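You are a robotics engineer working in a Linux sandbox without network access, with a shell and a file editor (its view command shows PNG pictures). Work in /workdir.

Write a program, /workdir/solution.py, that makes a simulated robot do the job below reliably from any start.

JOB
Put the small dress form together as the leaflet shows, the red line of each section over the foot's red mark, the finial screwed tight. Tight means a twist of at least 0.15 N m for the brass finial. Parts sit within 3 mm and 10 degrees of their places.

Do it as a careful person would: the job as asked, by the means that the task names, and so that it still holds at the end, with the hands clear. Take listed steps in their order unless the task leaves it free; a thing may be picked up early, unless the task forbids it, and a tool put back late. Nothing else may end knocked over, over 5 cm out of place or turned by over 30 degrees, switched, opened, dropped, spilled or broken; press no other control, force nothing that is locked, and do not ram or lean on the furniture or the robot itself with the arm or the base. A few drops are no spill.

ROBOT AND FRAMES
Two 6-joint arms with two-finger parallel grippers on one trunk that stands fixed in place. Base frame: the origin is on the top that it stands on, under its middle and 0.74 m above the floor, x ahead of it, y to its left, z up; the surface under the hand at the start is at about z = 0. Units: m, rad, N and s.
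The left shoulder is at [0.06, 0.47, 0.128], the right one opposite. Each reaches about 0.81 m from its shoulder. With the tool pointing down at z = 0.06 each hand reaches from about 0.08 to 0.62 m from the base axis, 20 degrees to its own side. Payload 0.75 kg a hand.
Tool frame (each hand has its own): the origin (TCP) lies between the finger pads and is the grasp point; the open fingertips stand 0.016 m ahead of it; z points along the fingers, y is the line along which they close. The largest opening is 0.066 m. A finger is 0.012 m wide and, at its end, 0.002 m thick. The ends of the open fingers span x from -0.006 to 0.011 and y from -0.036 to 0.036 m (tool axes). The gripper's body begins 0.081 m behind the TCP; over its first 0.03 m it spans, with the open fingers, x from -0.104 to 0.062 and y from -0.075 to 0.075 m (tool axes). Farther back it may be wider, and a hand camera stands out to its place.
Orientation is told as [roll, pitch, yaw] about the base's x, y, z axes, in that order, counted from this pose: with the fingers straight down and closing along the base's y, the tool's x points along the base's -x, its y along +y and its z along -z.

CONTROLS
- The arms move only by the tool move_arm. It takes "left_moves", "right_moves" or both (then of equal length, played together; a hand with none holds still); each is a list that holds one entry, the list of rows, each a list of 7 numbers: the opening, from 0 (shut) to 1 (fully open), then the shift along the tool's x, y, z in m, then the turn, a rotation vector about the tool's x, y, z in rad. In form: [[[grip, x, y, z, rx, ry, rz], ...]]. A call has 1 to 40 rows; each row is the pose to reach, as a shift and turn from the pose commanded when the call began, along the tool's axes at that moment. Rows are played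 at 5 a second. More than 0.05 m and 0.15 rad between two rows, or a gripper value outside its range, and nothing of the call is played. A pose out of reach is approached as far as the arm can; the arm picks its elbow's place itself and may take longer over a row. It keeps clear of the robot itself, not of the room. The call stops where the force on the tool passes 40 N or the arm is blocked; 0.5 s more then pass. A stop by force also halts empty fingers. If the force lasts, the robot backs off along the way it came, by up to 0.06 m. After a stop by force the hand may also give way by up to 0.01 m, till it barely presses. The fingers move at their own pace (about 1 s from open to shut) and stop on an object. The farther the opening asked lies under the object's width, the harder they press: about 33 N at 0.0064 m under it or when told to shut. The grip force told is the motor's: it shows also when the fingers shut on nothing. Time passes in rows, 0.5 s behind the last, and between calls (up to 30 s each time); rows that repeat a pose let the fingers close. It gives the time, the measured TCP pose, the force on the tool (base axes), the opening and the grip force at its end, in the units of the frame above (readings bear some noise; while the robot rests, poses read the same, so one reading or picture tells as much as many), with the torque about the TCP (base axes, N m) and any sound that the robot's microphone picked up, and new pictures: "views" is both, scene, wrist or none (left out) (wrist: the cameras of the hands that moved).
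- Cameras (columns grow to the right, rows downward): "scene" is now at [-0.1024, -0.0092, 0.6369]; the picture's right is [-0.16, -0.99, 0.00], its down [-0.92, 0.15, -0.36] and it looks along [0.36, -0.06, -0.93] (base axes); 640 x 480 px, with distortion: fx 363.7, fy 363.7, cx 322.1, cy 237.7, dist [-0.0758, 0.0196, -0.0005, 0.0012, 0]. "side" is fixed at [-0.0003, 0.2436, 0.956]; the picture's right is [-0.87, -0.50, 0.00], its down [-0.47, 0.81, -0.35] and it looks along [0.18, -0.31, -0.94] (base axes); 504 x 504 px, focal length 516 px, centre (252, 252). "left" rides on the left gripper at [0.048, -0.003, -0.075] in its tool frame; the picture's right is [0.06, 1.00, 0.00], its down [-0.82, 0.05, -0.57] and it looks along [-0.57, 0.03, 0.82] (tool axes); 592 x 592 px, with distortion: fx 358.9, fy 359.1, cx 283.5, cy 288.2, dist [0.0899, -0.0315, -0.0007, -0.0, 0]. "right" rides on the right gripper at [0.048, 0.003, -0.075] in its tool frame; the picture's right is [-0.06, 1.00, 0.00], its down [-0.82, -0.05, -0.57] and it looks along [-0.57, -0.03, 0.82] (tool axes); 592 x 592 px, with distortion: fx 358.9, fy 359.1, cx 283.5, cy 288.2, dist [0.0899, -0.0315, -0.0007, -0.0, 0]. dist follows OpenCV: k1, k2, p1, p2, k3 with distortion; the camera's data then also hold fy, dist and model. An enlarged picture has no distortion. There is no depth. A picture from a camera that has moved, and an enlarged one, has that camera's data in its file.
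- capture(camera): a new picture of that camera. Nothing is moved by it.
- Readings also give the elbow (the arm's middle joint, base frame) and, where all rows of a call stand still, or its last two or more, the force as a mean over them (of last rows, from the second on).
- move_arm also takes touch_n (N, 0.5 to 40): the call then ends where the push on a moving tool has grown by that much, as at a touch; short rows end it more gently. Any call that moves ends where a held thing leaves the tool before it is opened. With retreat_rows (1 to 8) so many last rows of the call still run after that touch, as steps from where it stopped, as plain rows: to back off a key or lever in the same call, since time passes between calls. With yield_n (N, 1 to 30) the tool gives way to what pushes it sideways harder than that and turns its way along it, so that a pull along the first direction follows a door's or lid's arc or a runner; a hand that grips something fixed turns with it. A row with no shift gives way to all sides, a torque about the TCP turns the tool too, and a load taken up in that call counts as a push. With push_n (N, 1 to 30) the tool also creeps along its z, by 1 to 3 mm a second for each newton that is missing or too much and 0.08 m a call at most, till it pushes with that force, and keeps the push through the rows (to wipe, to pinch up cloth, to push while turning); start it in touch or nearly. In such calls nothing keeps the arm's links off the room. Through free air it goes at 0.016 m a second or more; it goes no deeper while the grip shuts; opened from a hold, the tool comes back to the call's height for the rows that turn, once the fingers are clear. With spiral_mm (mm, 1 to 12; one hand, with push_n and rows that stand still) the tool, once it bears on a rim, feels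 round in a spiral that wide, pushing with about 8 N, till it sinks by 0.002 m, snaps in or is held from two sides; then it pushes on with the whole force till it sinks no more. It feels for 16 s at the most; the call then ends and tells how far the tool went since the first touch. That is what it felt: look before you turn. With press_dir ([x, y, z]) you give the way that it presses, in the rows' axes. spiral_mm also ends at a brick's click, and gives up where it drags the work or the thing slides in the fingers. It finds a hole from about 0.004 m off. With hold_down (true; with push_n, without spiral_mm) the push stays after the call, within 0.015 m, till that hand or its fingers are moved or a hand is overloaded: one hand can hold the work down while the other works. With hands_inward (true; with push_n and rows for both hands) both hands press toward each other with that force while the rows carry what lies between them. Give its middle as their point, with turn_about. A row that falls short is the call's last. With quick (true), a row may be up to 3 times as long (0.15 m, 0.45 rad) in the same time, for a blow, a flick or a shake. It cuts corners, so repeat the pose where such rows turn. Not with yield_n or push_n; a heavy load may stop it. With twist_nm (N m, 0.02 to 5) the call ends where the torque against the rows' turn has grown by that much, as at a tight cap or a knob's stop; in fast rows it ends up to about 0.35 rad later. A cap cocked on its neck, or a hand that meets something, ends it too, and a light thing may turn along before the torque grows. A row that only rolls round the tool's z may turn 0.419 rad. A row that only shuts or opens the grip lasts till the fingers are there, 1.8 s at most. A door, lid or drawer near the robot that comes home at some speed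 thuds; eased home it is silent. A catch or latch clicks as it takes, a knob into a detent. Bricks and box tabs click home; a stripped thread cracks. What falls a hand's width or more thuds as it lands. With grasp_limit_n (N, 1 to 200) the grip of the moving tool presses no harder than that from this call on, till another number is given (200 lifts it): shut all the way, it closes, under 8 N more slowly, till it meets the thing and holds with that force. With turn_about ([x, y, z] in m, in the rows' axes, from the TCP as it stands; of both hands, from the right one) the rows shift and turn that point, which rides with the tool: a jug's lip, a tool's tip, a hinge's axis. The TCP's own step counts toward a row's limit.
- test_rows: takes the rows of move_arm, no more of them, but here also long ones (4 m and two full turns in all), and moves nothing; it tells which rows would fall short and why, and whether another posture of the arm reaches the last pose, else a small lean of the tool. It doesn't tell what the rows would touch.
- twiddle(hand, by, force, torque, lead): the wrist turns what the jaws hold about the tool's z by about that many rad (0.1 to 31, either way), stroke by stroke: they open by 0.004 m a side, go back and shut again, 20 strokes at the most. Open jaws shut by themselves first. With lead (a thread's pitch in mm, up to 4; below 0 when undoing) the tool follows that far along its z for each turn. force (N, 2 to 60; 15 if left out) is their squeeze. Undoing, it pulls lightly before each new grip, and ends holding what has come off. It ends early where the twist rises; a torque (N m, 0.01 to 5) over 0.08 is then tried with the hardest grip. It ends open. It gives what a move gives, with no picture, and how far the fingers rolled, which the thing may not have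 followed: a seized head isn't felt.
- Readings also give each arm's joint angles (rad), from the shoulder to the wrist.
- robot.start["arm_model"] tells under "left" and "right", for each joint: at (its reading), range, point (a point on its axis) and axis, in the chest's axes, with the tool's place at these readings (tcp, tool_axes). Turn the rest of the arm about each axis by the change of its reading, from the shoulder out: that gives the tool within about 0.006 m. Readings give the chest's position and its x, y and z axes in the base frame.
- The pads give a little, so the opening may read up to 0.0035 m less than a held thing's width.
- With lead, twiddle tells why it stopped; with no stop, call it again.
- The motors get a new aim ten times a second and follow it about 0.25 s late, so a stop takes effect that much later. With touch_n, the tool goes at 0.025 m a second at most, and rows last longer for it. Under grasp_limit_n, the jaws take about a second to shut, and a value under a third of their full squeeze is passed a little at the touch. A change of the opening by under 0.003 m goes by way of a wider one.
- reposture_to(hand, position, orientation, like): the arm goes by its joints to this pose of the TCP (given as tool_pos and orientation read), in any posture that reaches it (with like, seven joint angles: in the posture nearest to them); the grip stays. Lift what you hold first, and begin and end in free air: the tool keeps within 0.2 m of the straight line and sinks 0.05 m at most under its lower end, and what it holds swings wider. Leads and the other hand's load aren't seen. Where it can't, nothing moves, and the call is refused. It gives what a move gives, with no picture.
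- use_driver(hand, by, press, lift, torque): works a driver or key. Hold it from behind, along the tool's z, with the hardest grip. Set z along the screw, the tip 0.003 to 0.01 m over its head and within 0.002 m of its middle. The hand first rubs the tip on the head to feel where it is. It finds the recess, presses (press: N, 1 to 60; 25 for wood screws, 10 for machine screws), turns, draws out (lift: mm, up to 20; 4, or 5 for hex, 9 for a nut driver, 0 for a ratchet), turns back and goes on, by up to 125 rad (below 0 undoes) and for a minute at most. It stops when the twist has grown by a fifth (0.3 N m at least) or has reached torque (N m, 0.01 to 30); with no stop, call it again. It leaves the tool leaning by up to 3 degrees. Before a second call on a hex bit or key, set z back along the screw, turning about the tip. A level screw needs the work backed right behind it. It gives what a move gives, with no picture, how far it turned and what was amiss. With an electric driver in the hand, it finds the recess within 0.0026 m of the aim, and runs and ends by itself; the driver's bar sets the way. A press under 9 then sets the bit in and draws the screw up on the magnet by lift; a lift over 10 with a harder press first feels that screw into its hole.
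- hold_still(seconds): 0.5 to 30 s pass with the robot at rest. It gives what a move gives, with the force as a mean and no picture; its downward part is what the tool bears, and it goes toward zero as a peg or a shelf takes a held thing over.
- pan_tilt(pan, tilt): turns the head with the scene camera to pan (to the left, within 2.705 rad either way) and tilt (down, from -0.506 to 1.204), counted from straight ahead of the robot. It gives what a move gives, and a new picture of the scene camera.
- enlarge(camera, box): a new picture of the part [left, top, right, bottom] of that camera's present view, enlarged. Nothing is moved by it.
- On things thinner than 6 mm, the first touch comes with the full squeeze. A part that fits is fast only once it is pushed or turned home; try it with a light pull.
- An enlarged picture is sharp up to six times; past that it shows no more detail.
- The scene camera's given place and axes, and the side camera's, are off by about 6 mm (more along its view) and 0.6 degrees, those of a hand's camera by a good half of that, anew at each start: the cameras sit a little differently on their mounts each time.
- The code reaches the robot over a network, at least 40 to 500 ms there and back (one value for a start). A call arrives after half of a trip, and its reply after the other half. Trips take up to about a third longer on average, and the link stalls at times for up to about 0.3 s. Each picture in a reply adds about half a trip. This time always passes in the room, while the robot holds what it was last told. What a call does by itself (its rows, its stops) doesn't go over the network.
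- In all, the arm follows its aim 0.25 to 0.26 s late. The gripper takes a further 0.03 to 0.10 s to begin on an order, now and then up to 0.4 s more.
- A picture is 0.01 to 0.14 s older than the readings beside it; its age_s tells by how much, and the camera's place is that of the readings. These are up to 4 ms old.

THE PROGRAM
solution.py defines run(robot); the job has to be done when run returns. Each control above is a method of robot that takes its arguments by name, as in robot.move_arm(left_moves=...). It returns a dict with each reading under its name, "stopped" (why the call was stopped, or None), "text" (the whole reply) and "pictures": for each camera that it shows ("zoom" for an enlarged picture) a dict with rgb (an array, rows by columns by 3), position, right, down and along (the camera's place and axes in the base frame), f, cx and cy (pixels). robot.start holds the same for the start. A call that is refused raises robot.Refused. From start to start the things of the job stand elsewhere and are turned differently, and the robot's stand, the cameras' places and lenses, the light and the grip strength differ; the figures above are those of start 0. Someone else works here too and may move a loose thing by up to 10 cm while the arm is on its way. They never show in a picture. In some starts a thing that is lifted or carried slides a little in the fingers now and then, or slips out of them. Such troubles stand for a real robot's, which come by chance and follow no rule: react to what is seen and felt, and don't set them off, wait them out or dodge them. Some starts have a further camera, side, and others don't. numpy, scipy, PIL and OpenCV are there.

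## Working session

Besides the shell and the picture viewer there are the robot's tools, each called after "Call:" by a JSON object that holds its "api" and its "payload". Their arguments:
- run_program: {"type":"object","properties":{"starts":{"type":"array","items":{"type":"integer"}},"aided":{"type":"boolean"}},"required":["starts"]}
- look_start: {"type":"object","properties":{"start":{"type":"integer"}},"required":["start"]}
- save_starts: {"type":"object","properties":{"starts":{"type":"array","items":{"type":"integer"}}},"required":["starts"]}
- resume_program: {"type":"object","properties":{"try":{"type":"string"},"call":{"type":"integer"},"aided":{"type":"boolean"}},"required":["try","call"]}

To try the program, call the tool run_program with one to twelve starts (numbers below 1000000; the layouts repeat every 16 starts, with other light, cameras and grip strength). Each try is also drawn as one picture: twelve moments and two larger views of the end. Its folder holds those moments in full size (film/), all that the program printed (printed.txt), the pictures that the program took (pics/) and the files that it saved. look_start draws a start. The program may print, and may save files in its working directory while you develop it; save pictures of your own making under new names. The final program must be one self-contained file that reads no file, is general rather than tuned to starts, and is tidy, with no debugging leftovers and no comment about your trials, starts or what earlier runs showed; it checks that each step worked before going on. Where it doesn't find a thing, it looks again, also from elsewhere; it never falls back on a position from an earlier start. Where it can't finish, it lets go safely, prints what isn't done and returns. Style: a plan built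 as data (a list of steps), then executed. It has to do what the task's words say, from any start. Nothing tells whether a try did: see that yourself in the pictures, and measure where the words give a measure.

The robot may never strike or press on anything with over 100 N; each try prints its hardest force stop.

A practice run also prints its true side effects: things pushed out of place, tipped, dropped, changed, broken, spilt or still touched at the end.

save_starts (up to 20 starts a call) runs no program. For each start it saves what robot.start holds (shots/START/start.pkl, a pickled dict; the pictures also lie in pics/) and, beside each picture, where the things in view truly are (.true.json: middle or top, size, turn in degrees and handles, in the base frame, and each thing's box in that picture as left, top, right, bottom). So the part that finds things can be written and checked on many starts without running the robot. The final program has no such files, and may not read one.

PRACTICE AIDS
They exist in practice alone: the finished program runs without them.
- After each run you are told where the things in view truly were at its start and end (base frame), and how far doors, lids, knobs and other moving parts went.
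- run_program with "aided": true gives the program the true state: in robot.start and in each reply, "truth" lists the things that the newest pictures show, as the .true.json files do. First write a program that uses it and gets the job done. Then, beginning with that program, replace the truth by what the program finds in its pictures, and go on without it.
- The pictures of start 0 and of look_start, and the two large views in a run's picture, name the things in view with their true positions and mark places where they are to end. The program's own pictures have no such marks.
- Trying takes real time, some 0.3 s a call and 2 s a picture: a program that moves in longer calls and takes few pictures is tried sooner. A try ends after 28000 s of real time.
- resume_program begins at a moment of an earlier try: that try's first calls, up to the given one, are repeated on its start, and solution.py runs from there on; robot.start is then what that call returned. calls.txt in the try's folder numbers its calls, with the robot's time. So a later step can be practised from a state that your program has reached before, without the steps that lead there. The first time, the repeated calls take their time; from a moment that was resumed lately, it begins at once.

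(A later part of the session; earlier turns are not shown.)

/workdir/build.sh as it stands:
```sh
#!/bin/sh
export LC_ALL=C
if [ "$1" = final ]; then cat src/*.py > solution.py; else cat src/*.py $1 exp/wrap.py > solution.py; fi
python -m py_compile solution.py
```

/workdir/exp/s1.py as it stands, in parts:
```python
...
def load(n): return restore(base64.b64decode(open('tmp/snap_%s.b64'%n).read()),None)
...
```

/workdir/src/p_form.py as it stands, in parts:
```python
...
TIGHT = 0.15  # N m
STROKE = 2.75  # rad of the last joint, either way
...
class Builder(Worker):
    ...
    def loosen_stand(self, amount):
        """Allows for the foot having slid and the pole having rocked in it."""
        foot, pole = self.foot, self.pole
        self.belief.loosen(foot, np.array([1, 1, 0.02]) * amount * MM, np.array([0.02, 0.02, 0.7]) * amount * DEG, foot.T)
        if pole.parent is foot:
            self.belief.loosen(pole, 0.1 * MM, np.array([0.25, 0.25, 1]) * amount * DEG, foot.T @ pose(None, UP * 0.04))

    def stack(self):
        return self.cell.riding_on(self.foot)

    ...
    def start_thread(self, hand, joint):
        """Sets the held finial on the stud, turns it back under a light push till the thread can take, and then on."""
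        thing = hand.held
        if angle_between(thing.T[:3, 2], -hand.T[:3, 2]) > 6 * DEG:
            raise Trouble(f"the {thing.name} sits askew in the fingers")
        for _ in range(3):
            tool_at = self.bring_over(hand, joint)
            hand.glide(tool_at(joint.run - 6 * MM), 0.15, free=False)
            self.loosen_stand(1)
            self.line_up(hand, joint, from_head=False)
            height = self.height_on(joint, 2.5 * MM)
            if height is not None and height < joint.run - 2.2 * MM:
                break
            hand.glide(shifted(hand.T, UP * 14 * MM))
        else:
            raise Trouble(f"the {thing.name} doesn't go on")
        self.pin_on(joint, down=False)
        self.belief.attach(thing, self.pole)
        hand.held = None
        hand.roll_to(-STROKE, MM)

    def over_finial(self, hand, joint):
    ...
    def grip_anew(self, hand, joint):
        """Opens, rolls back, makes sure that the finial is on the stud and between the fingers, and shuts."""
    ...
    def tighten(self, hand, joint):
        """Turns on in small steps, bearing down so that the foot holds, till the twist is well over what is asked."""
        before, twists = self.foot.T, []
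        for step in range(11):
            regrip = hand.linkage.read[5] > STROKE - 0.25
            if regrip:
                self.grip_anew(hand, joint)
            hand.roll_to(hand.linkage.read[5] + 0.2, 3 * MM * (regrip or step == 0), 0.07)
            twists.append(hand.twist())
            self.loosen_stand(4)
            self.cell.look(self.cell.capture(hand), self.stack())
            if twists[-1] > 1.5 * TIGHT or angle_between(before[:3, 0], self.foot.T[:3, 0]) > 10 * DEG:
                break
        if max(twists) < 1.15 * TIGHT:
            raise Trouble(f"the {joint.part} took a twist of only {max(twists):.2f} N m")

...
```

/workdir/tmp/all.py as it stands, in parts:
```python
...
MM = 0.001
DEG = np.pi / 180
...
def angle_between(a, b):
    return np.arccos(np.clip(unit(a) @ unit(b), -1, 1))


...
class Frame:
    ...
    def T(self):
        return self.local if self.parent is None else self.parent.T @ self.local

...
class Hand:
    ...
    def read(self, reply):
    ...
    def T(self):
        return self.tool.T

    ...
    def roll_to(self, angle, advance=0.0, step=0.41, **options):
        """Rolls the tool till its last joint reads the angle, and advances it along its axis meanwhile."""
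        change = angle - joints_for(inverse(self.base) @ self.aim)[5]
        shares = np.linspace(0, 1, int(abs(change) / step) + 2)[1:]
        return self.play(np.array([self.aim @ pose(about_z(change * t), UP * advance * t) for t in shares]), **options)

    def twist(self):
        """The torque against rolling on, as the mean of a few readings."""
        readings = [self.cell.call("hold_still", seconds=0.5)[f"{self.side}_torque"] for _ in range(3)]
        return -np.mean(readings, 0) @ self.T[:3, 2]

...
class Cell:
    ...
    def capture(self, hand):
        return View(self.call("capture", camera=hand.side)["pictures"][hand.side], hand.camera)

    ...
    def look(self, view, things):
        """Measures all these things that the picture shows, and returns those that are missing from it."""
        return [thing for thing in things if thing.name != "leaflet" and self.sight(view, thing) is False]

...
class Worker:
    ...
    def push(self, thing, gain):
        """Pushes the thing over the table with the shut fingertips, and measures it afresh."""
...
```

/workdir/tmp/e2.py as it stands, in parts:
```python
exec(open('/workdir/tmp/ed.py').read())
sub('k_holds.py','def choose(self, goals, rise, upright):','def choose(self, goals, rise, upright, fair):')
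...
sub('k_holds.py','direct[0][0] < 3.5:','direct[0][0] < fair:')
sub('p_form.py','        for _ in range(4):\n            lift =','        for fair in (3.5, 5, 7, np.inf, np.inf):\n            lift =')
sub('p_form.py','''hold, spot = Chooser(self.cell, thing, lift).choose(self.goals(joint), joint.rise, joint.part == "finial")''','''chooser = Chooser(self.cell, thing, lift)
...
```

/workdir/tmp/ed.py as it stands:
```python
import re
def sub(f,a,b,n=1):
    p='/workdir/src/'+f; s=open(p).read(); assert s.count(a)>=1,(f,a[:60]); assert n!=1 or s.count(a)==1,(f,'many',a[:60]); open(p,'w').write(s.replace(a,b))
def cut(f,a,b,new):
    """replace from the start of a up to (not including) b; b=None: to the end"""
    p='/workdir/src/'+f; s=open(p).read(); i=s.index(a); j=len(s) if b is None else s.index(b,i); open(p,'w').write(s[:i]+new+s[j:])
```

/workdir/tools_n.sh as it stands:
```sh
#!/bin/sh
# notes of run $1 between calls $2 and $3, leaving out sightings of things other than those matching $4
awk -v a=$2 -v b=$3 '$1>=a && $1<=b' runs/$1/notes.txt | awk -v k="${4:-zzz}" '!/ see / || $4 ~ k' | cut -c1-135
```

Call:
{"api": "resume_program", "payload": {"try": "011_start16", "call": 463, "aided": true}}

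```text
start 16: the program ran to its end; ended at 1142 s after 73 calls; force stops 0; side effects: form finial is still touched; picture: runs/015_start16/film.png
truly, at the start (base frame, m): iron foot middle [0.134, -0.02, 0.02], turned -90.0 degrees; square pole middle [0.156, -0.29, 0.028], turned 90.0 degrees; wooden column middle [0.215, -0.165, 0.026], turned -78.0 degrees; hip section middle [-0.014, 0.185, 0.025], turned 97.0 degrees; waist section middle [0.3, -0.067, 0.021], turned -41.0 degrees; bust section middle [0.201, 0.109, 0.041], turned 83.0 degrees; neck piece middle [0.103, 0.079, 0.01], turned 48.0 degrees; neck plate middle [0.352, 0.184, 0.005], turned 153.0 degrees; brass finial middle [0.078, -0.117, 0.015], turned -121.0 degrees; dress form leaflet middle [0.535, -0.107, 0.133], turned -85.0 degrees; section board middle [0.158, 0.22, 0.004], turned -90.0 degrees; pole board middle [0.158, -0.23, 0.011], turned -90.0 degrees; yellow t-shirt middle [0.372, -0.494, 0.009], its own corners (two of the hem, then the upper outer ends) [[0.438, -0.373, 0.002], [0.431, -0.375, 0.016], [0.509, -0.475, 0.009], [0.518, -0.485, 0.01]], the middle of its top edge [0.276, -0.397, 0.023], 32% lying open
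truly, at the end (base frame, m): iron foot middle [0.125, -0.031, 0.02], turned -59.0 degrees; square pole middle [0.124, -0.031, 0.146], turned -64.0 degrees; hip section middle [0.125, -0.03, 0.105], turned -65.0 degrees; waist section middle [0.125, -0.03, 0.151], turned 113.0 degrees; bust section middle [0.121, -0.032, 0.207], turned -64.0 degrees; neck piece middle [0.124, -0.03, 0.252], turned 115.0 degrees; neck plate middle [0.125, -0.03, 0.267], turned -156.0 degrees; brass finial middle [0.124, -0.03, 0.286], turned 150.0 degrees; pink scarf middle [0.395, 0.458, 0.018], its own corners [[0.434, 0.433, 0.001], [0.495, 0.54, 0.001], [0.3, 0.551, 0.001], [0.266, 0.391, 0.001]], 37% lying open; pole board middle [0.158, -0.23, 0.011], turned -90.0 degrees; section board middle [0.158, 0.22, 0.004], turned -90.0 degrees
EXC Trouble('the finial took a twist of only 0.14 N m')
calls 73 real 215s cpu 11s troubles 1
```

```bash
cd /workdir && export LC_ALL=C OMP_NUM_THREADS=1 && ./tools_n.sh 015_start16 0 100 'finial' | grep -v "grip right" | cut -c1-125 | tail -62; python - <<'EOF'
import pickle
L=pickle.load(open('/workdir/runs/015_start16/log.pkl','rb'))
for i,(n,k,r) in enumerate(L['replies']):
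    if n=='capture' and 'truth' in r:
        t={x['name']:x for x in r['truth']}; print(i+1,[(t[n]['yaw'],t[n]['foot_top_z'][0]) for n in('brass finial','iron foot') if n in t],end='; ')
EOF
```

```text
 11   move right 1 to (122 -29 308) err (0.7 -1.0 1.7)(0.1 0.0 -0.0) F (-0 -1 -1)
 12   move right 1 to (120 -29 307) err (-0.8 -0.9 0.8)(-0.1 -0.2 -0.1) F (-1 -3 -3)
 13   move right 1 to (120 -29 299) err (-0.5 -0.2 2.6)(0.4 0.0 -0.2) F (2 4 8)
 13 LINE_UP right finial 37s
 14    see hand finial True 0.81 n75 d1.1 first 0.80 (-0.1 0.2 -0.2)(0.0 0.1 0.1)
 14   height finial (0.2 -0.6 6.7)(0.6 0.3 -0.3)
 15   roll False q5 -2.74 (120.9 -29.0 298.1)
 15 RUN_DOWN right finial 46s
 16   roll False q5 2.74 (120.7 -28.3 295.8)
 16 GRIP_ANEW right finial 55s
 18   roll False q5 -2.74 (120.9 -28.1 292.3)
 19    see hand finial True 0.81 n118 d1.2 (-0.2 0.7 -0.7)(-0.5 -0.1 0.0)
 19   height finial (0.0 -0.1 5.0)(-0.0 0.2 -0.0)
 20   move right 1 to (125 -29 300) err (-0.7 -1.4 1.1)(-0.1 0.1 0.3) F (-1 -4 -3)
 22   roll False q5 2.74 (125.5 -27.0 299.3)
 22 GRIP_ANEW right finial 72s
 24   roll False q5 -2.73 (125.4 -26.5 296.3)
 25    see hand finial True 0.83 n112 d1.2 (-0.2 0.3 -0.1)(-0.4 -0.0 -0.1)
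 25   height finial (-0.1 0.0 4.0)(-0.4 0.2 -0.1)
 27   roll False q5 2.74 (126.0 -26.6 295.6)
 27 GRIP_ANEW right finial 87s
 29   roll False q5 -2.74 (125.4 -27.8 297.4)
 30    see hand finial True 0.82 n113 d1.1 (0.0 0.3 0.3)(-0.3 0.2 0.0)
 30   height finial (-0.1 0.1 3.4)(-0.8 0.4 -0.1)
 32   roll False q5 2.75 (126.0 -27.1 296.6)
 32 GRIP_ANEW right finial 104s
 34   roll False q5 -2.74 (125.7 -27.3 296.8)
 35    see hand finial True 0.82 n109 d1.1 (-0.0 0.1 0.1)(-0.2 -0.1 0.0)
 35   height finial (-0.1 0.1 2.6)(-0.9 0.3 -0.1)
 37   roll False q5 2.74 (125.7 -27.0 295.8)
 37 GRIP_ANEW right finial 120s
 39   roll False q5 -2.74 (125.6 -27.2 294.5)
 40    see hand finial True 0.77 n114 d1.1 (0.0 0.1 0.1)(-0.2 0.1 0.1)
 40   height finial (-0.1 0.2 1.9)(-1.1 0.4 -0.1)
 42   roll False q5 2.74 (126.0 -27.1 293.6)
 42 GRIP_ANEW right finial 136s
 44   roll False q5 -2.74 (125.5 -28.0 291.9)
 45    see hand finial True 0.83 n122 d1.1 (0.1 0.2 0.2)(-0.1 0.1 0.1)
 45   height finial (-0.1 0.3 1.2)(-1.2 0.5 -0.0)
 46   move right 1 to (125 -27 297) err (-0.5 0.2 2.2)(0.5 -0.2 0.0) F (-1 2 2)
 48   roll False q5 2.74 (126.3 -26.2 296.1)
 48 GRIP_ANEW right finial 157s
 50   roll False q5 -2.73 (125.9 -28.0 294.8)
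 51    see hand finial True 0.88 n99 d1.1 (-0.2 -0.0 0.1)(0.1 -0.2 -0.1)
 51   height finial (-0.1 0.3 0.5)(-1.1 0.3 -0.1)
 53 move_arm STOPPED stopped in row 3 (right hand): the torque grew by the amount asked; the commanded pose is now the measur
 53   roll True q5 -2.00 (125.7 -27.6 294.9)
 53 TIGHTEN right finial 168s
 54   roll False q5 -1.82 (125.6 -26.9 294.6)
 57   twist 0.092 q5 -1.81 (125.7 -27.0 294.6)
 58    see hand finial True 0.81 n62 d0.6 (0.4 -0.2 0.2)(0.1 0.2 0.1)
 59   roll False q5 -1.64 (125.0 -23.5 294.6)
 62   twist 0.117 q5 -1.63 (125.1 -23.7 294.5)
 63    see hand finial True 0.81 n64 d0.4 (0.3 -0.2 0.1)(0.1 0.2 0.0)
 64   roll False q5 -1.45 (125.7 -24.7 294.6)
 67   twist 0.134 q5 -1.44 (125.6 -24.9 294.6)
 68    see hand finial True 0.78 n65 d0.4 (0.2 -0.2 0.1)(0.2 0.2 0.0)
 69   roll False q5 -1.27 (125.8 -25.6 294.6)
 72   twist 0.141 q5 -1.26 (125.8 -25.6 294.6)
 73    see hand finial True 0.79 n63 d0.4 (-0.2 -0.5 0.0)(0.3 0.0 -0.1)
 73 TROUBLE the finial took a twist of only 0.14 N m
 73 Traceback (most recent call last):
3 [(-176.0, 0.295), (-95.0, 0.0)]; 7 [(-176.0, 0.288), (-95.0, 0.0)]; 14 [(-176.0, 0.278), (-95.0, 0.0)]; 19 [(-39.0, 0.277), (-59.0, 0.0)]; 25 [(5.0, 0.276), (-59.0, 0.0)]; 30 [(51.0, 0.275), (-59.0, 0.0)]; 35 [(96.0, 0.274), (-59.0, 0.0)]; 40 [(141.0, 0.273), (-59.0, 0.0)]; 45 [(-173.0, 0.272), (-59.0, 0.0)]; 51 [(-125.0, 0.272), (-59.0, 0.0)]; 58 [(-178.0, 0.271), (-59.0, 0.0)]; 63 [(171.0, 0.271), (-59.0, 0.0)]; 68 [(160.0, 0.271), (-59.0, 0.0)]; 73 [(150.0, 0.271), (-59.0, 0.0)]; 
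```

```bash
cd /workdir && export LC_ALL=C OMP_NUM_THREADS=1 && cat > tmp/e3.py <<'EOF'
exec(open('/workdir/tmp/ed.py').read())
sub('p_form.py','''        """Sets the held finial on the stud, turns it back under a light push till the thread can take, and then on."""''','''        """Sets the held finial on the stud with a light push."""''')
sub('p_form.py','''        hand.roll_to(-STROKE, MM)
''','')
cut('p_form.py','        before, twists =','        if max(twists)','''        before, twists = self.foot.T, [0.08]
        for step in range(12):
            more = np.clip(3 * (1.5 * TIGHT - twists[-1]), 0.15, 0.35)
            regrip = hand.linkage.read[5] + more > STROKE
            if regrip:
                self.grip_anew(hand, joint)
            hand.roll_to(hand.linkage.read[5] + more, 3 * MM * (regrip or step == 0), 0.08)
            twists.append(hand.twist())
            self.loosen_stand(4)
            self.cell.look(self.cell.capture(hand), self.stack())
            if twists[-1] > 1.5 * TIGHT or angle_between(before[:3, 0], self.foot.T[:3, 0]) > 10 * DEG:
                break
''')
EOF
python tmp/e3.py && ./build.sh
```

```text
(no output)
```

Call:
{"api": "run_program", "payload": {"starts": [32,33,34,35,38,40,41,42,44,45], "aided": true}}

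```text
start 32: the program ran to its end; ended at 1064 s after 458 calls; force stops 0; side effects: none; picture: runs/016_start32/film.png
truly, at the start (base frame, m): iron foot middle [0.134, -0.02, 0.02], turned -90.0 degrees; square pole middle [0.156, -0.29, 0.028], turned 90.0 degrees; wooden column middle [0.215, -0.165, 0.026], turned -78.0 degrees; hip section middle [-0.014, 0.185, 0.025], turned 97.0 degrees; waist section middle [0.3, -0.067, 0.021], turned -41.0 degrees; bust section middle [0.201, 0.109, 0.041], turned 83.0 degrees; neck piece middle [0.103, 0.079, 0.01], turned 48.0 degrees; neck plate middle [0.352, 0.184, 0.005], turned 153.0 degrees; brass finial middle [0.078, -0.117, 0.015], turned -121.0 degrees; dress form leaflet middle [0.535, -0.107, 0.133], turned -85.0 degrees; section board middle [0.158, 0.22, 0.004], turned -90.0 degrees; pole board middle [0.158, -0.23, 0.011], turned -90.0 degrees; yellow t-shirt middle [0.372, -0.494, 0.009], its own corners (two of the hem, then the upper outer ends) [[0.438, -0.373, 0.002], [0.431, -0.375, 0.016], [0.509, -0.475, 0.009], [0.518, -0.485, 0.01]], the middle of its top edge [0.276, -0.397, 0.023], 32% lying open
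truly, at the end (base frame, m): iron foot middle [0.115, -0.035, 0.02], turned -101.0 degrees; square pole middle [0.115, -0.035, 0.146], turned -103.0 degrees; wooden column middle [0.115, -0.035, 0.062], turned -104.0 degrees; hip section middle [0.116, -0.036, 0.105], turned -104.0 degrees; waist section middle [0.114, -0.035, 0.15], turned -103.0 degrees; bust section middle [0.111, -0.034, 0.207], turned -104.0 degrees; neck piece middle [0.115, -0.035, 0.252], turned 76.0 degrees; neck plate middle [0.115, -0.035, 0.267], turned 166.0 degrees; brass finial middle [0.115, -0.035, 0.286], turned -123.0 degrees; pink scarf middle [0.395, 0.458, 0.018], its own corners [[0.434, 0.433, 0.001], [0.495, 0.54, 0.001], [0.3, 0.551, 0.001], [0.266, 0.391, 0.001]], 37% lying open; yellow t-shirt middle [0.372, -0.494, 0.009], its own corners (two of the hem, then the upper outer ends) [[0.438, -0.373, 0.002], [0.431, -0.375, 0.016], [0.509, -0.475, 0.009], [0.518, -0.485, 0.01]], the middle of its top edge [0.276, -0.397, 0.023], 32% lying open; section board middle [0.158, 0.22, 0.004], turned -90.0 degrees; pole board middle [0.158, -0.23, 0.011], turned -90.0 degrees
Trying to slide on the hip section: the hip can't be fitted as it is held.
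The dress form is put together.
calls 458 real 1659s cpu 152s troubles 1

start 33: the program ran to its end; ended at 886 s after 379 calls; force stops 0; side effects: none; picture: runs/016_start33/film.png
truly, at the start (base frame, m): iron foot middle [0.19, -0.076, 0.02], turned -91.0 degrees; square pole middle [0.17, -0.336, 0.028], turned 94.0 degrees; wooden column middle [0.328, -0.132, 0.018], turned 52.0 degrees; hip section middle [0.345, 0.112, 0.031], turned -9.0 degrees; waist section middle [0.154, 0.091, 0.029], turned -9.0 degrees; bust section middle [0.074, 0.333, 0.036], turned -153.0 degrees; neck piece middle [0.11, -0.255, 0.018], turned 14.0 degrees; neck plate middle [0.24, 0.051, 0.005], turned -119.0 degrees; brass finial middle [0.074, -0.076, 0.015], turned 180.0 degrees; pink scarf middle [0.395, 0.408, 0.018], its own corners [[0.434, 0.383, 0.001], [0.495, 0.49, 0.001], [0.3, 0.501, 0.001], [0.266, 0.341, 0.001]], 37% lying open; yellow t-shirt middle [0.372, -0.544, 0.009], its own corners (two of the hem, then the upper outer ends) [[0.438, -0.423, 0.002], [0.431, -0.425, 0.016], [0.509, -0.525, 0.009], [0.518, -0.535, 0.01]], the middle of its top edge [0.276, -0.447, 0.023], 32% lying open; dress form leaflet middle [0.528, -0.174, 0.133], turned -110.0 degrees; pole board middle [0.167, -0.276, 0.011], turned -86.0 degrees; section board middle [0.203, 0.171, 0.004], turned -97.0 degrees
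truly, at the end (base frame, m): iron foot middle [0.19, -0.077, 0.02], turned -92.0 degrees; square pole middle [0.19, -0.077, 0.146], turned -98.0 degrees; wooden column middle [0.19, -0.076, 0.062], turned -10.0 degrees; hip section middle [0.191, -0.077, 0.104], turned -100.0 degrees; waist section middle [0.189, -0.077, 0.15], turned -100.0 degrees; bust section middle [0.186, -0.076, 0.207], turned -100.0 degrees; neck piece middle [0.19, -0.077, 0.252], turned 80.0 degrees; neck plate middle [0.19, -0.076, 0.267], turned -100.0 degrees; brass finial middle [0.19, -0.077, 0.286], turned -146.0 degrees; pink scarf middle [0.395, 0.408, 0.018], its own corners [[0.434, 0.383, 0.001], [0.495, 0.49, 0.001], [0.3, 0.501, 0.001], [0.266, 0.341, 0.001]], 37% lying open; yellow t-shirt middle [0.372, -0.544, 0.009], its own corners (two of the hem, then the upper outer ends) [[0.438, -0.423, 0.002], [0.431, -0.425, 0.016], [0.509, -0.525, 0.009], [0.518, -0.535, 0.01]], the middle of its top edge [0.276, -0.447, 0.023], 32% lying open; pole board middle [0.167, -0.276, 0.011], turned -86.0 degrees; dress form leaflet middle [0.528, -0.174, 0.133], turned -110.0 degrees; section board middle [0.203, 0.171, 0.004], turned -97.0 degrees
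Trying to screw the finial on: the right hand has no free way.
The dress form is put together.
calls 379 real 1523s cpu 161s troubles 1

start 34: the program ran to its end; ended at 1159 s after 448 calls; force stops 0; side effects: none; picture: runs/016_start34/film.png
truly, at the start (base frame, m): iron foot middle [0.238, 0.032, 0.02], turned -28.0 degrees; square pole middle [0.178, -0.317, 0.028], turned 88.0 degrees; wooden column middle [0.207, -0.088, 0.018], turned -7.0 degrees; hip section middle [0.331, 0.232, 0.03], turned 49.0 degrees; waist section middle [-0.008, 0.312, 0.021], turned 91.0 degrees; bust section middle [0.004, 0.183, 0.036], turned 42.0 degrees; neck piece middle [0.287, -0.262, 0.018], turned 73.0 degrees; neck plate middle [0.183, 0.366, 0.005], turned 12.0 degrees; brass finial middle [0.089, -0.091, 0.015], turned 106.0 degrees; dress form leaflet middle [0.527, -0.133, 0.133], turned -99.0 degrees; pole board middle [0.182, -0.257, 0.011], turned -92.0 degrees; section board middle [0.172, 0.226, 0.004], turned -89.0 degrees; pink scarf middle [0.395, 0.458, 0.018], its own corners [[0.434, 0.433, 0.001], [0.495, 0.54, 0.001], [0.3, 0.551, 0.001], [0.266, 0.391, 0.001]], 37% lying open; yellow t-shirt middle [0.372, -0.494, 0.009], its own corners (two of the hem, then the upper outer ends) [[0.438, -0.373, 0.002], [0.431, -0.375, 0.016], [0.509, -0.475, 0.009], [0.518, -0.485, 0.01]], the middle of its top edge [0.276, -0.397, 0.023], 32% lying open
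truly, at the end (base frame, m): iron foot middle [0.218, 0.057, 0.02], turned -24.0 degrees; square pole middle [0.218, 0.057, 0.146], turned -115.0 degrees; wooden column middle [0.218, 0.057, 0.062], turned -27.0 degrees; hip section middle [0.219, 0.058, 0.105], turned -28.0 degrees; waist section middle [0.218, 0.056, 0.151], turned -27.0 degrees; bust section middle [0.217, 0.054, 0.207], turned -27.0 degrees; neck piece middle [0.218, 0.057, 0.252], turned 153.0 degrees; neck plate middle [0.219, 0.057, 0.267], turned 153.0 degrees; brass finial middle [0.218, 0.057, 0.286], turned 37.0 degrees; yellow t-shirt middle [0.372, -0.494, 0.009], its own corners (two of the hem, then the upper outer ends) [[0.438, -0.373, 0.002], [0.431, -0.375, 0.016], [0.509, -0.475, 0.009], [0.518, -0.485, 0.01]], the middle of its top edge [0.276, -0.397, 0.023], 32% lying open; section board middle [0.172, 0.226, 0.004], turned -89.0 degrees; pole board middle [0.182, -0.257, 0.011], turned -92.0 degrees; dress form leaflet middle [0.527, -0.133, 0.133], turned -99.0 degrees
Trying to slide on the neck piece: the neck doesn't go on.
Trying to screw the finial on: the left hand was stopped in row 5 (left hand): the held thing left the tool; the commanded pose is now the measured one.
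Trying to screw the finial on: the finial isn't on the stud.
Trying to screw the finial on: the left hand has no free way.
Trying to screw the finial on: the left hand has no free way.
Trying to screw the finial on: the left hand has no free way.
Trying to screw the finial on: the left hand has no free way.
Trying to screw the finial on: the left hand has no free way.
Not done: screw the finial on.
calls 448 real 1880s cpu 210s troubles 29

start 35: the program ran to its end; ended at 1022 s after 430 calls; force stops 0; side effects: none; picture: runs/016_start35/film.png
truly, at the start (base frame, m): iron foot middle [0.154, 0.011, 0.02], turned 107.0 degrees; square pole middle [0.181, -0.321, 0.028], turned 84.0 degrees; wooden column middle [0.065, -0.173, 0.026], turned 35.0 degrees; hip section middle [0.332, 0.197, 0.029], turned 144.0 degrees; waist section middle [-0.003, 0.151, 0.021], turned 150.0 degrees; bust section middle [0.223, 0.193, 0.044], turned 119.0 degrees; neck piece middle [0.288, -0.073, 0.01], turned 130.0 degrees; neck plate middle [0.098, 0.291, 0.013], turned 63.0 degrees; brass finial middle [0.297, -0.226, 0.023], turned 118.0 degrees; yellow t-shirt middle [0.372, -0.494, 0.009], its own corners (two of the hem, then the upper outer ends) [[0.438, -0.373, 0.002], [0.431, -0.375, 0.016], [0.509, -0.475, 0.009], [0.518, -0.485, 0.01]], the middle of its top edge [0.276, -0.397, 0.023], 32% lying open; dress form leaflet middle [0.534, -0.114, 0.133], turned -77.0 degrees; pole board middle [0.189, -0.262, 0.011], turned -96.0 degrees; section board middle [0.16, 0.244, 0.004], turned -86.0 degrees
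truly, at the end (base frame, m): iron foot middle [0.133, 0.034, 0.02], turned 100.0 degrees; square pole middle [0.133, 0.034, 0.146], turned -175.0 degrees; wooden column middle [0.133, 0.034, 0.062], turned -177.0 degrees; hip section middle [0.132, 0.034, 0.105], turned 92.0 degrees; waist section middle [0.134, 0.034, 0.15], turned 92.0 degrees; bust section middle [0.137, 0.034, 0.207], turned 93.0 degrees; neck piece middle [0.133, 0.034, 0.252], turned 92.0 degrees; neck plate middle [0.133, 0.034, 0.267], turned -178.0 degrees; brass finial middle [0.133, 0.034, 0.286], turned -169.0 degrees; pink scarf middle [0.395, 0.458, 0.018], its own corners [[0.434, 0.433, 0.001], [0.495, 0.54, 0.001], [0.3, 0.551, 0.001], [0.266, 0.391, 0.001]], 37% lying open; yellow t-shirt middle [0.372, -0.494, 0.009], its own corners (two of the hem, then the upper outer ends) [[0.438, -0.373, 0.002], [0.431, -0.375, 0.016], [0.509, -0.475, 0.009], [0.518, -0.485, 0.01]], the middle of its top edge [0.276, -0.397, 0.023], 32% lying open; pole board middle [0.189, -0.262, 0.011], turned -96.0 degrees; section board middle [0.16, 0.245, 0.004], turned -86.0 degrees
Trying to slide on the bust section: the right hand has no free way.
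Trying to slide on the bust section: the right hand has no free way.
The dress form is put together.
calls 430 real 1690s cpu 151s troubles 2

start 38: the program ran to its end; ended at 289 s after 110 calls; force stops 0; side effects: none; picture: runs/016_start38/film.png
truly, at the start (base frame, m): iron foot middle [0.155, 0.012, 0.02], turned 168.0 degrees; square pole middle [0.184, -0.249, 0.028], turned 99.0 degrees; wooden column middle [0.113, -0.146, 0.026], turned -9.0 degrees; hip section middle [0.215, 0.297, 0.033], turned 150.0 degrees; waist section middle [0.076, 0.143, 0.021], turned -147.0 degrees; bust section middle [0.024, 0.23, 0.044], turned -1.0 degrees; neck piece middle [0.323, 0.097, 0.01], turned 77.0 degrees; neck plate middle [0.341, 0.163, 0.005], turned 38.0 degrees; brass finial middle [0.231, -0.104, 0.023], turned -180.0 degrees; dress form leaflet middle [0.533, -0.074, 0.133], turned -76.0 degrees; pole board middle [0.176, -0.189, 0.011], turned -81.0 degrees; section board middle [0.158, 0.27, 0.004], turned -90.0 degrees; yellow t-shirt middle [0.372, -0.444, 0.009], its own corners (two of the hem, then the upper outer ends) [[0.438, -0.323, 0.002], [0.431, -0.325, 0.016], [0.509, -0.425, 0.009], [0.518, -0.435, 0.01]], the middle of its top edge [0.276, -0.347, 0.023], 32% lying open; pink scarf middle [0.395, 0.508, 0.018], its own corners [[0.434, 0.483, 0.001], [0.495, 0.59, 0.001], [0.3, 0.601, 0.001], [0.266, 0.441, 0.001]], 37% lying open
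truly, at the end (base frame, m): iron foot middle [0.155, 0.012, 0.02], turned 168.0 degrees; square pole middle [0.155, 0.013, 0.146], turned -101.0 degrees; wooden column middle [0.156, 0.013, 0.062], turned 81.0 degrees; hip section middle [0.215, 0.297, 0.033], turned 150.0 degrees; waist section middle [0.076, 0.143, 0.021], turned -147.0 degrees; bust section middle [0.024, 0.23, 0.044], turned -1.0 degrees; neck piece middle [0.323, 0.097, 0.01], turned 77.0 degrees; neck plate middle [0.341, 0.163, 0.005], turned 38.0 degrees; brass finial middle [0.231, -0.104, 0.023], turned -180.0 degrees; pink scarf middle [0.395, 0.508, 0.018], its own corners [[0.434, 0.483, 0.001], [0.495, 0.59, 0.001], [0.3, 0.601, 0.001], [0.266, 0.441, 0.001]], 37% lying open; yellow t-shirt middle [0.372, -0.444, 0.009], its own corners (two of the hem, then the upper outer ends) [[0.438, -0.323, 0.002], [0.431, -0.325, 0.016], [0.509, -0.425, 0.009], [0.518, -0.435, 0.01]], the middle of its top edge [0.276, -0.347, 0.023], 32% lying open; section board middle [0.158, 0.27, 0.004], turned -90.0 degrees; pole board middle [0.176, -0.189, 0.011], turned -81.0 degrees
Trying to slide on the hip section: neither hand can bring the hip to its place.
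Trying to slide on the hip section: neither hand can bring the hip to its place.
Trying to slide on the hip section: neither hand can bring the hip to its place.
Trying to slide on the hip section: neither hand can bring the hip to its place.
Trying to slide on the hip section: neither hand can bring the hip to its place.
Trying to slide on the hip section: neither hand can bring the hip to its place.
Trying to slide on the hip section: neither hand can bring the hip to its place.
Not done: slide on the hip section; slide on the waist section; slide on the bust section; slide on the neck piece; slide on the neck plate; bring the top of the pole within reach; screw the finial on.
calls 110 real 541s cpu 73s troubles 7

start 40: the program ran to its end; ended at 1071 s after 429 calls; force stops 0; side effects: none; picture: runs/016_start40/film.png
truly, at the start (base frame, m): iron foot middle [0.188, -0.06, 0.02], turned -90.0 degrees; square pole middle [0.124, -0.331, 0.028], turned 78.0 degrees; wooden column middle [0.277, -0.051, 0.018], turned 1.0 degrees; hip section middle [0.071, 0.33, 0.025], turned -18.0 degrees; waist section middle [0.027, 0.17, 0.029], turned 22.0 degrees; bust section middle [0.197, 0.211, 0.044], turned -173.0 degrees; neck piece middle [0.232, 0.034, 0.01], turned -175.0 degrees; neck plate middle [0.179, 0.081, 0.013], turned -169.0 degrees; brass finial middle [0.016, -0.109, 0.015], turned 9.0 degrees; yellow t-shirt middle [0.372, -0.544, 0.009], its own corners (two of the hem, then the upper outer ends) [[0.438, -0.423, 0.002], [0.431, -0.425, 0.016], [0.509, -0.525, 0.009], [0.518, -0.535, 0.01]], the middle of its top edge [0.276, -0.447, 0.023], 32% lying open; dress form leaflet middle [0.449, -0.095, 0.133], turned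 -93.0 degrees; section board middle [0.162, 0.171, 0.004], turned -87.0 degrees; pink scarf middle [0.395, 0.408, 0.018], its own corners [[0.434, 0.383, 0.001], [0.495, 0.49, 0.001], [0.3, 0.501, 0.001], [0.266, 0.341, 0.001]], 37% lying open; pole board middle [0.138, -0.273, 0.011], turned -102.0 degrees
truly, at the end (base frame, m): iron foot middle [0.188, -0.061, 0.02], turned -92.0 degrees; square pole middle [0.188, -0.061, 0.146], turned 173.0 degrees; wooden column middle [0.188, -0.061, 0.062], turned -9.0 degrees; hip section middle [0.189, -0.061, 0.105], turned -99.0 degrees; waist section middle [0.187, -0.061, 0.15], turned -101.0 degrees; bust section middle [0.184, -0.059, 0.207], turned -99.0 degrees; neck piece middle [0.188, -0.06, 0.252], turned -99.0 degrees; neck plate middle [0.188, -0.061, 0.267], turned -100.0 degrees; brass finial middle [0.188, -0.061, 0.286], turned -105.0 degrees; yellow t-shirt middle [0.372, -0.544, 0.009], its own corners (two of the hem, then the upper outer ends) [[0.438, -0.423, 0.002], [0.431, -0.425, 0.016], [0.509, -0.525, 0.009], [0.518, -0.535, 0.01]], the middle of its top edge [0.276, -0.447, 0.023], 32% lying open; pink scarf middle [0.395, 0.408, 0.018], its own corners [[0.434, 0.383, 0.001], [0.495, 0.49, 0.001], [0.3, 0.501, 0.001], [0.266, 0.341, 0.001]], 37% lying open; pole board middle [0.138, -0.273, 0.011], turned -102.0 degrees; section board middle [0.162, 0.171, 0.004], turned -87.0 degrees; dress form leaflet middle [0.449, -0.095, 0.133], turned -93.0 degrees
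Trying to slide on the waist section: the left hand has no free way.
Trying to slide on the waist section: the left hand has no free way.
Trying to screw the finial on: the finial isn't where it was.
The dress form is put together.
calls 429 real 1741s cpu 203s troubles 3

start 41: the program ran to its end; ended at 1199 s after 486 calls; force stops 0; side effects: none; picture: runs/016_start41/film.png
truly, at the start (base frame, m): iron foot middle [0.193, 0.003, 0.02], turned -92.0 degrees; square pole middle [0.155, -0.239, 0.028], turned 88.0 degrees; wooden column middle [0.179, 0.112, 0.018], turned 7.0 degrees; hip section middle [0.049, 0.303, 0.033], turned 68.0 degrees; waist section middle [0.091, 0.188, 0.027], turned -74.0 degrees; bust section middle [0.225, 0.287, 0.044], turned -91.0 degrees; neck piece middle [0.189, -0.304, 0.01], turned 144.0 degrees; neck plate middle [0.331, 0.219, 0.005], turned -179.0 degrees; brass finial middle [0.155, -0.062, 0.013], turned 100.0 degrees; dress form leaflet middle [0.521, -0.053, 0.133], turned -80.0 degrees; pole board middle [0.159, -0.179, 0.011], turned -92.0 degrees; yellow t-shirt middle [0.372, -0.444, 0.009], its own corners (two of the hem, then the upper outer ends) [[0.438, -0.323, 0.002], [0.431, -0.324, 0.016], [0.509, -0.425, 0.009], [0.518, -0.435, 0.01]], the middle of its top edge [0.276, -0.347, 0.023], 32% lying open; section board middle [0.152, 0.289, 0.004], turned -94.0 degrees; pink scarf middle [0.395, 0.508, 0.018], its own corners [[0.434, 0.484, 0.001], [0.495, 0.59, 0.001], [0.3, 0.601, 0.001], [0.265, 0.441, 0.001]], 37% lying open
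truly, at the end (base frame, m): iron foot middle [0.173, 0.039, 0.02], turned -89.0 degrees; square pole middle [0.173, 0.039, 0.146], turned 86.0 degrees; wooden column middle [0.173, 0.039, 0.062], turned 84.0 degrees; hip section middle [0.174, 0.039, 0.105], turned -95.0 degrees; waist section middle [0.172, 0.039, 0.15], turned -96.0 degrees; bust section middle [0.169, 0.04, 0.207], turned -95.0 degrees; neck piece middle [0.172, 0.039, 0.252], turned -97.0 degrees; neck plate middle [0.172, 0.039, 0.267], turned -97.0 degrees; brass finial middle [0.173, 0.039, 0.286], turned 44.0 degrees; pink scarf middle [0.395, 0.508, 0.018], its own corners [[0.434, 0.484, 0.001], [0.495, 0.59, 0.001], [0.3, 0.601, 0.001], [0.265, 0.441, 0.001]], 37% lying open; yellow t-shirt middle [0.372, -0.444, 0.009], its own corners (two of the hem, then the upper outer ends) [[0.438, -0.323, 0.002], [0.431, -0.324, 0.016], [0.509, -0.425, 0.009], [0.518, -0.435, 0.01]], the middle of its top edge [0.276, -0.347, 0.023], 32% lying open; section board middle [0.152, 0.289, 0.004], turned -94.0 degrees; pole board middle [0.159, -0.179, 0.011], turned -92.0 degrees
Trying to screw the finial on: there is no room to take the finial.
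Trying to screw the finial on: no good hold on the finial was reached.
The dress form is put together.
calls 486 real 1877s cpu 237s troubles 2

start 42: the program ran to its end; ended at 1716 s after 612 calls; force stops 0; side effects: none; picture: runs/016_start42/film.png
truly, at the start (base frame, m): iron foot middle [0.26, -0.044, 0.02], turned -142.0 degrees; square pole middle [0.117, -0.286, 0.028], turned 90.0 degrees; wooden column middle [0.118, 0.063, 0.018], turned -149.0 degrees; hip section middle [0.167, 0.177, 0.033], turned -14.0 degrees; waist section middle [0.008, 0.185, 0.027], turned 31.0 degrees; bust section middle [0.157, 0.299, 0.044], turned -11.0 degrees; neck piece middle [0.164, -0.349, 0.01], turned -28.0 degrees; neck plate middle [0.249, 0.092, 0.005], turned 38.0 degrees; brass finial middle [0.069, -0.237, 0.023], turned -68.0 degrees; pink scarf middle [0.395, 0.458, 0.018], its own corners [[0.434, 0.434, 0.001], [0.495, 0.54, 0.001], [0.3, 0.551, 0.001], [0.266, 0.391, 0.001]], 37% lying open; pole board middle [0.119, -0.226, 0.011], turned -90.0 degrees; yellow t-shirt middle [0.372, -0.494, 0.009], its own corners (two of the hem, then the upper outer ends) [[0.438, -0.373, 0.002], [0.431, -0.374, 0.016], [0.509, -0.475, 0.009], [0.519, -0.485, 0.01]], the middle of its top edge [0.276, -0.397, 0.023], 32% lying open; dress form leaflet middle [0.55, -0.129, 0.133], turned -81.0 degrees
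truly, at the end (base frame, m): iron foot middle [0.245, -0.073, 0.02], turned -146.0 degrees; square pole middle [0.245, -0.072, 0.146], turned -146.0 degrees; wooden column middle [0.246, -0.071, 0.062], turned -146.0 degrees; hip section middle [0.246, -0.073, 0.105], turned -146.0 degrees; waist section middle [0.245, -0.071, 0.151], turned -145.0 degrees; bust section middle [0.243, -0.068, 0.208], turned -146.0 degrees; neck piece middle [0.245, -0.072, 0.253], turned -146.0 degrees; neck plate middle [0.246, -0.071, 0.268], turned 124.0 degrees; brass finial middle [0.245, -0.072, 0.293], turned -102.0 degrees; pink scarf middle [0.395, 0.458, 0.018], its own corners [[0.434, 0.434, 0.001], [0.495, 0.54, 0.001], [0.3, 0.551, 0.001], [0.266, 0.391, 0.001]], 37% lying open; yellow t-shirt middle [0.372, -0.494, 0.009], its own corners (two of the hem, then the upper outer ends) [[0.438, -0.373, 0.002], [0.431, -0.374, 0.016], [0.509, -0.475, 0.009], [0.519, -0.485, 0.01]], the middle of its top edge [0.276, -0.397, 0.023], 32% lying open; section board middle [0.158, 0.22, 0.004], turned -90.0 degrees; pole board middle [0.119, -0.226, 0.011], turned -90.0 degrees; dress form leaflet middle [0.55, -0.129, 0.133], turned -81.0 degrees
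Trying to slide on the hip section: the right hand has no free way.
Trying to slide on the bust section: the right hand has no free way.
Trying to slide on the bust section: the right hand has no free way.
Trying to slide on the neck plate: the right hand has no free way.
Trying to slide on the neck plate: the left hand was stopped in row 17 (left hand): the held thing left the tool; the commanded pose is now the measured one.
Trying to screw the finial on: the finial has slipped out.
Trying to screw the finial on: the finial isn't found.
Trying to screw the finial on: the finial isn't found.
Trying to screw the finial on: the finial isn't found.
Trying to screw the finial on: the finial isn't found.
Trying to screw the finial on: the finial isn't found.
Trying to screw the finial on: the finial isn't found.
Not done: screw the finial on.
calls 612 real 2245s cpu 292s troubles 12

start 44: the program ran to its end; ended at 1113 s after 476 calls; force stops 0; side effects: none; picture: runs/016_start44/film.png
truly, at the start (base frame, m): iron foot middle [0.241, -0.036, 0.02], turned 30.0 degrees; square pole middle [0.156, -0.34, 0.028], turned 90.0 degrees; wooden column middle [0.22, -0.219, 0.026], turned 160.0 degrees; hip section middle [0.34, 0.142, 0.025], turned -97.0 degrees; waist section middle [0.102, 0.132, 0.029], turned 177.0 degrees; bust section middle [0.136, 0.281, 0.042], turned -79.0 degrees; neck piece middle [0.289, -0.21, 0.018], turned 115.0 degrees; neck plate middle [0.1, 0.014, 0.005], turned -17.0 degrees; brass finial middle [0.308, -0.161, 0.015], turned 83.0 degrees; pink scarf middle [0.395, 0.408, 0.018], its own corners [[0.434, 0.383, 0.001], [0.495, 0.49, 0.001], [0.3, 0.501, 0.001], [0.266, 0.341, 0.001]], 37% lying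 open; yellow t-shirt middle [0.372, -0.544, 0.009], its own corners (two of the hem, then the upper outer ends) [[0.438, -0.423, 0.002], [0.431, -0.425, 0.016], [0.509, -0.525, 0.009], [0.518, -0.535, 0.01]], the middle of its top edge [0.276, -0.447, 0.023], 32% lying open; dress form leaflet middle [0.554, -0.238, 0.133], turned -91.0 degrees; pole board middle [0.158, -0.28, 0.011], turned -90.0 degrees; section board middle [0.134, 0.177, 0.004], turned -93.0 degrees
truly, at the end (base frame, m): iron foot middle [0.229, -0.054, 0.02], turned 13.0 degrees; square pole middle [0.229, -0.054, 0.146], turned -171.0 degrees; wooden column middle [0.229, -0.053, 0.062], turned -173.0 degrees; hip section middle [0.229, -0.052, 0.105], turned 6.0 degrees; waist section middle [0.229, -0.055, 0.15], turned 6.0 degrees; bust section middle [0.229, -0.058, 0.207], turned 8.0 degrees; neck piece middle [0.229, -0.054, 0.252], turned 96.0 degrees; neck plate middle [0.228, -0.054, 0.267], turned 6.0 degrees; brass finial middle [0.229, -0.054, 0.286], turned 102.0 degrees; pink scarf middle [0.395, 0.408, 0.018], its own corners [[0.434, 0.383, 0.001], [0.495, 0.49, 0.001], [0.3, 0.501, 0.001], [0.266, 0.341, 0.001]], 37% lying open; yellow t-shirt middle [0.372, -0.544, 0.009], its own corners (two of the hem, then the upper outer ends) [[0.438, -0.423, 0.002], [0.431, -0.425, 0.016], [0.509, -0.525, 0.009], [0.518, -0.535, 0.01]], the middle of its top edge [0.276, -0.447, 0.023], 32% lying open; dress form leaflet middle [0.554, -0.238, 0.133], turned -91.0 degrees; pole board middle [0.158, -0.28, 0.011], turned -90.0 degrees; section board middle [0.134, 0.177, 0.004], turned -93.0 degrees
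Trying to slide on the bust section: the right hand has no free way.
Trying to slide on the bust section: the right hand has no free way.
Trying to slide on the bust section: the right hand has no free way.
Trying to slide on the neck plate: the right hand has no free way.
Trying to slide on the neck plate: the right hand has no free way.
Trying to slide on the neck plate: the right hand has no free way.
Trying to slide on the neck plate: the right hand has no free way.
Trying to slide on the neck plate: the right hand has no free way.
The dress form is put together.
calls 476 real 1864s cpu 242s troubles 8

start 45: the program ran to its end; ended at 926 s after 287 calls; force stops 0; side effects: none; picture: runs/016_start45/film.png
truly, at the start (base frame, m): iron foot middle [0.142, -0.014, 0.02], turned 26.0 degrees; square pole middle [0.202, -0.316, 0.028], turned 100.0 degrees; wooden column middle [0.334, -0.108, 0.018], turned 44.0 degrees; hip section middle [0.192, 0.313, 0.033], turned 5.0 degrees; waist section middle [0.104, 0.119, 0.028], turned 89.0 degrees; bust section middle [0.3, 0.065, 0.036], turned -110.0 degrees; neck piece middle [0.126, -0.228, 0.018], turned -91.0 degrees; neck plate middle [0.048, 0.348, 0.005], turned 96.0 degrees; brass finial middle [0.226, 0.094, 0.015], turned 169.0 degrees; dress form leaflet middle [0.48, -0.084, 0.133], turned -93.0 degrees; pole board middle [0.193, -0.257, 0.011], turned -80.0 degrees; section board middle [0.158, 0.22, 0.004], turned -90.0 degrees; yellow t-shirt middle [0.372, -0.494, 0.009], its own corners (two of the hem, then the upper outer ends) [[0.438, -0.373, 0.002], [0.431, -0.375, 0.016], [0.509, -0.475, 0.009], [0.518, -0.485, 0.01]], the middle of its top edge [0.276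, -0.397, 0.023], 32% lying open; pink scarf middle [0.395, 0.458, 0.018], its own corners [[0.434, 0.433, 0.001], [0.495, 0.54, 0.001], [0.3, 0.551, 0.001], [0.266, 0.391, 0.001]], 37% lying open
truly, at the end (base frame, m): iron foot middle [0.142, -0.014, 0.02], turned 26.0 degrees; square pole middle [0.142, -0.014, 0.146], turned -154.0 degrees; wooden column middle [0.142, -0.014, 0.062], turned -154.0 degrees; hip section middle [0.142, -0.014, 0.105], turned 26.0 degrees; waist section middle [0.143, -0.015, 0.151], turned 26.0 degrees; bust section middle [0.144, -0.018, 0.208], turned 24.0 degrees; neck piece middle [0.142, -0.014, 0.253], turned -65.0 degrees; neck plate middle [0.174, 0.459, 0.005], turned 169.0 degrees; brass finial middle [0.226, 0.094, 0.015], turned 169.0 degrees; pink scarf middle [0.395, 0.458, 0.018], its own corners [[0.434, 0.433, 0.001], [0.495, 0.54, 0.001], [0.3, 0.551, 0.001], [0.266, 0.391, 0.001]], 37% lying open; yellow t-shirt middle [0.372, -0.494, 0.009], its own corners (two of the hem, then the upper outer ends) [[0.438, -0.373, 0.002], [0.431, -0.375, 0.016], [0.509, -0.475, 0.009], [0.518, -0.485, 0.01]], the middle of its top edge [0.276, -0.397, 0.023], 32% lying open; pole board middle [0.193, -0.257, 0.011], turned -80.0 degrees; section board middle [0.158, 0.22, 0.004], turned -90.0 degrees
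Trying to slide on the neck plate: the plate can't be pushed to a better place.
Trying to slide on the neck plate: the plate can't be pushed to a better place.
Trying to slide on the neck plate: the plate can't be pushed to a better place.
Trying to slide on the neck plate: the plate can't be pushed to a better place.
Trying to slide on the neck plate: the plate can't be pushed to a better place.
Trying to slide on the neck plate: the plate can't be pushed to a better place.
Trying to slide on the neck plate: the plate can't be pushed to a better place.
Not done: slide on the neck plate; bring the top of the pole within reach; screw the finial on.
calls 287 real 2201s cpu 957s troubles 7
```

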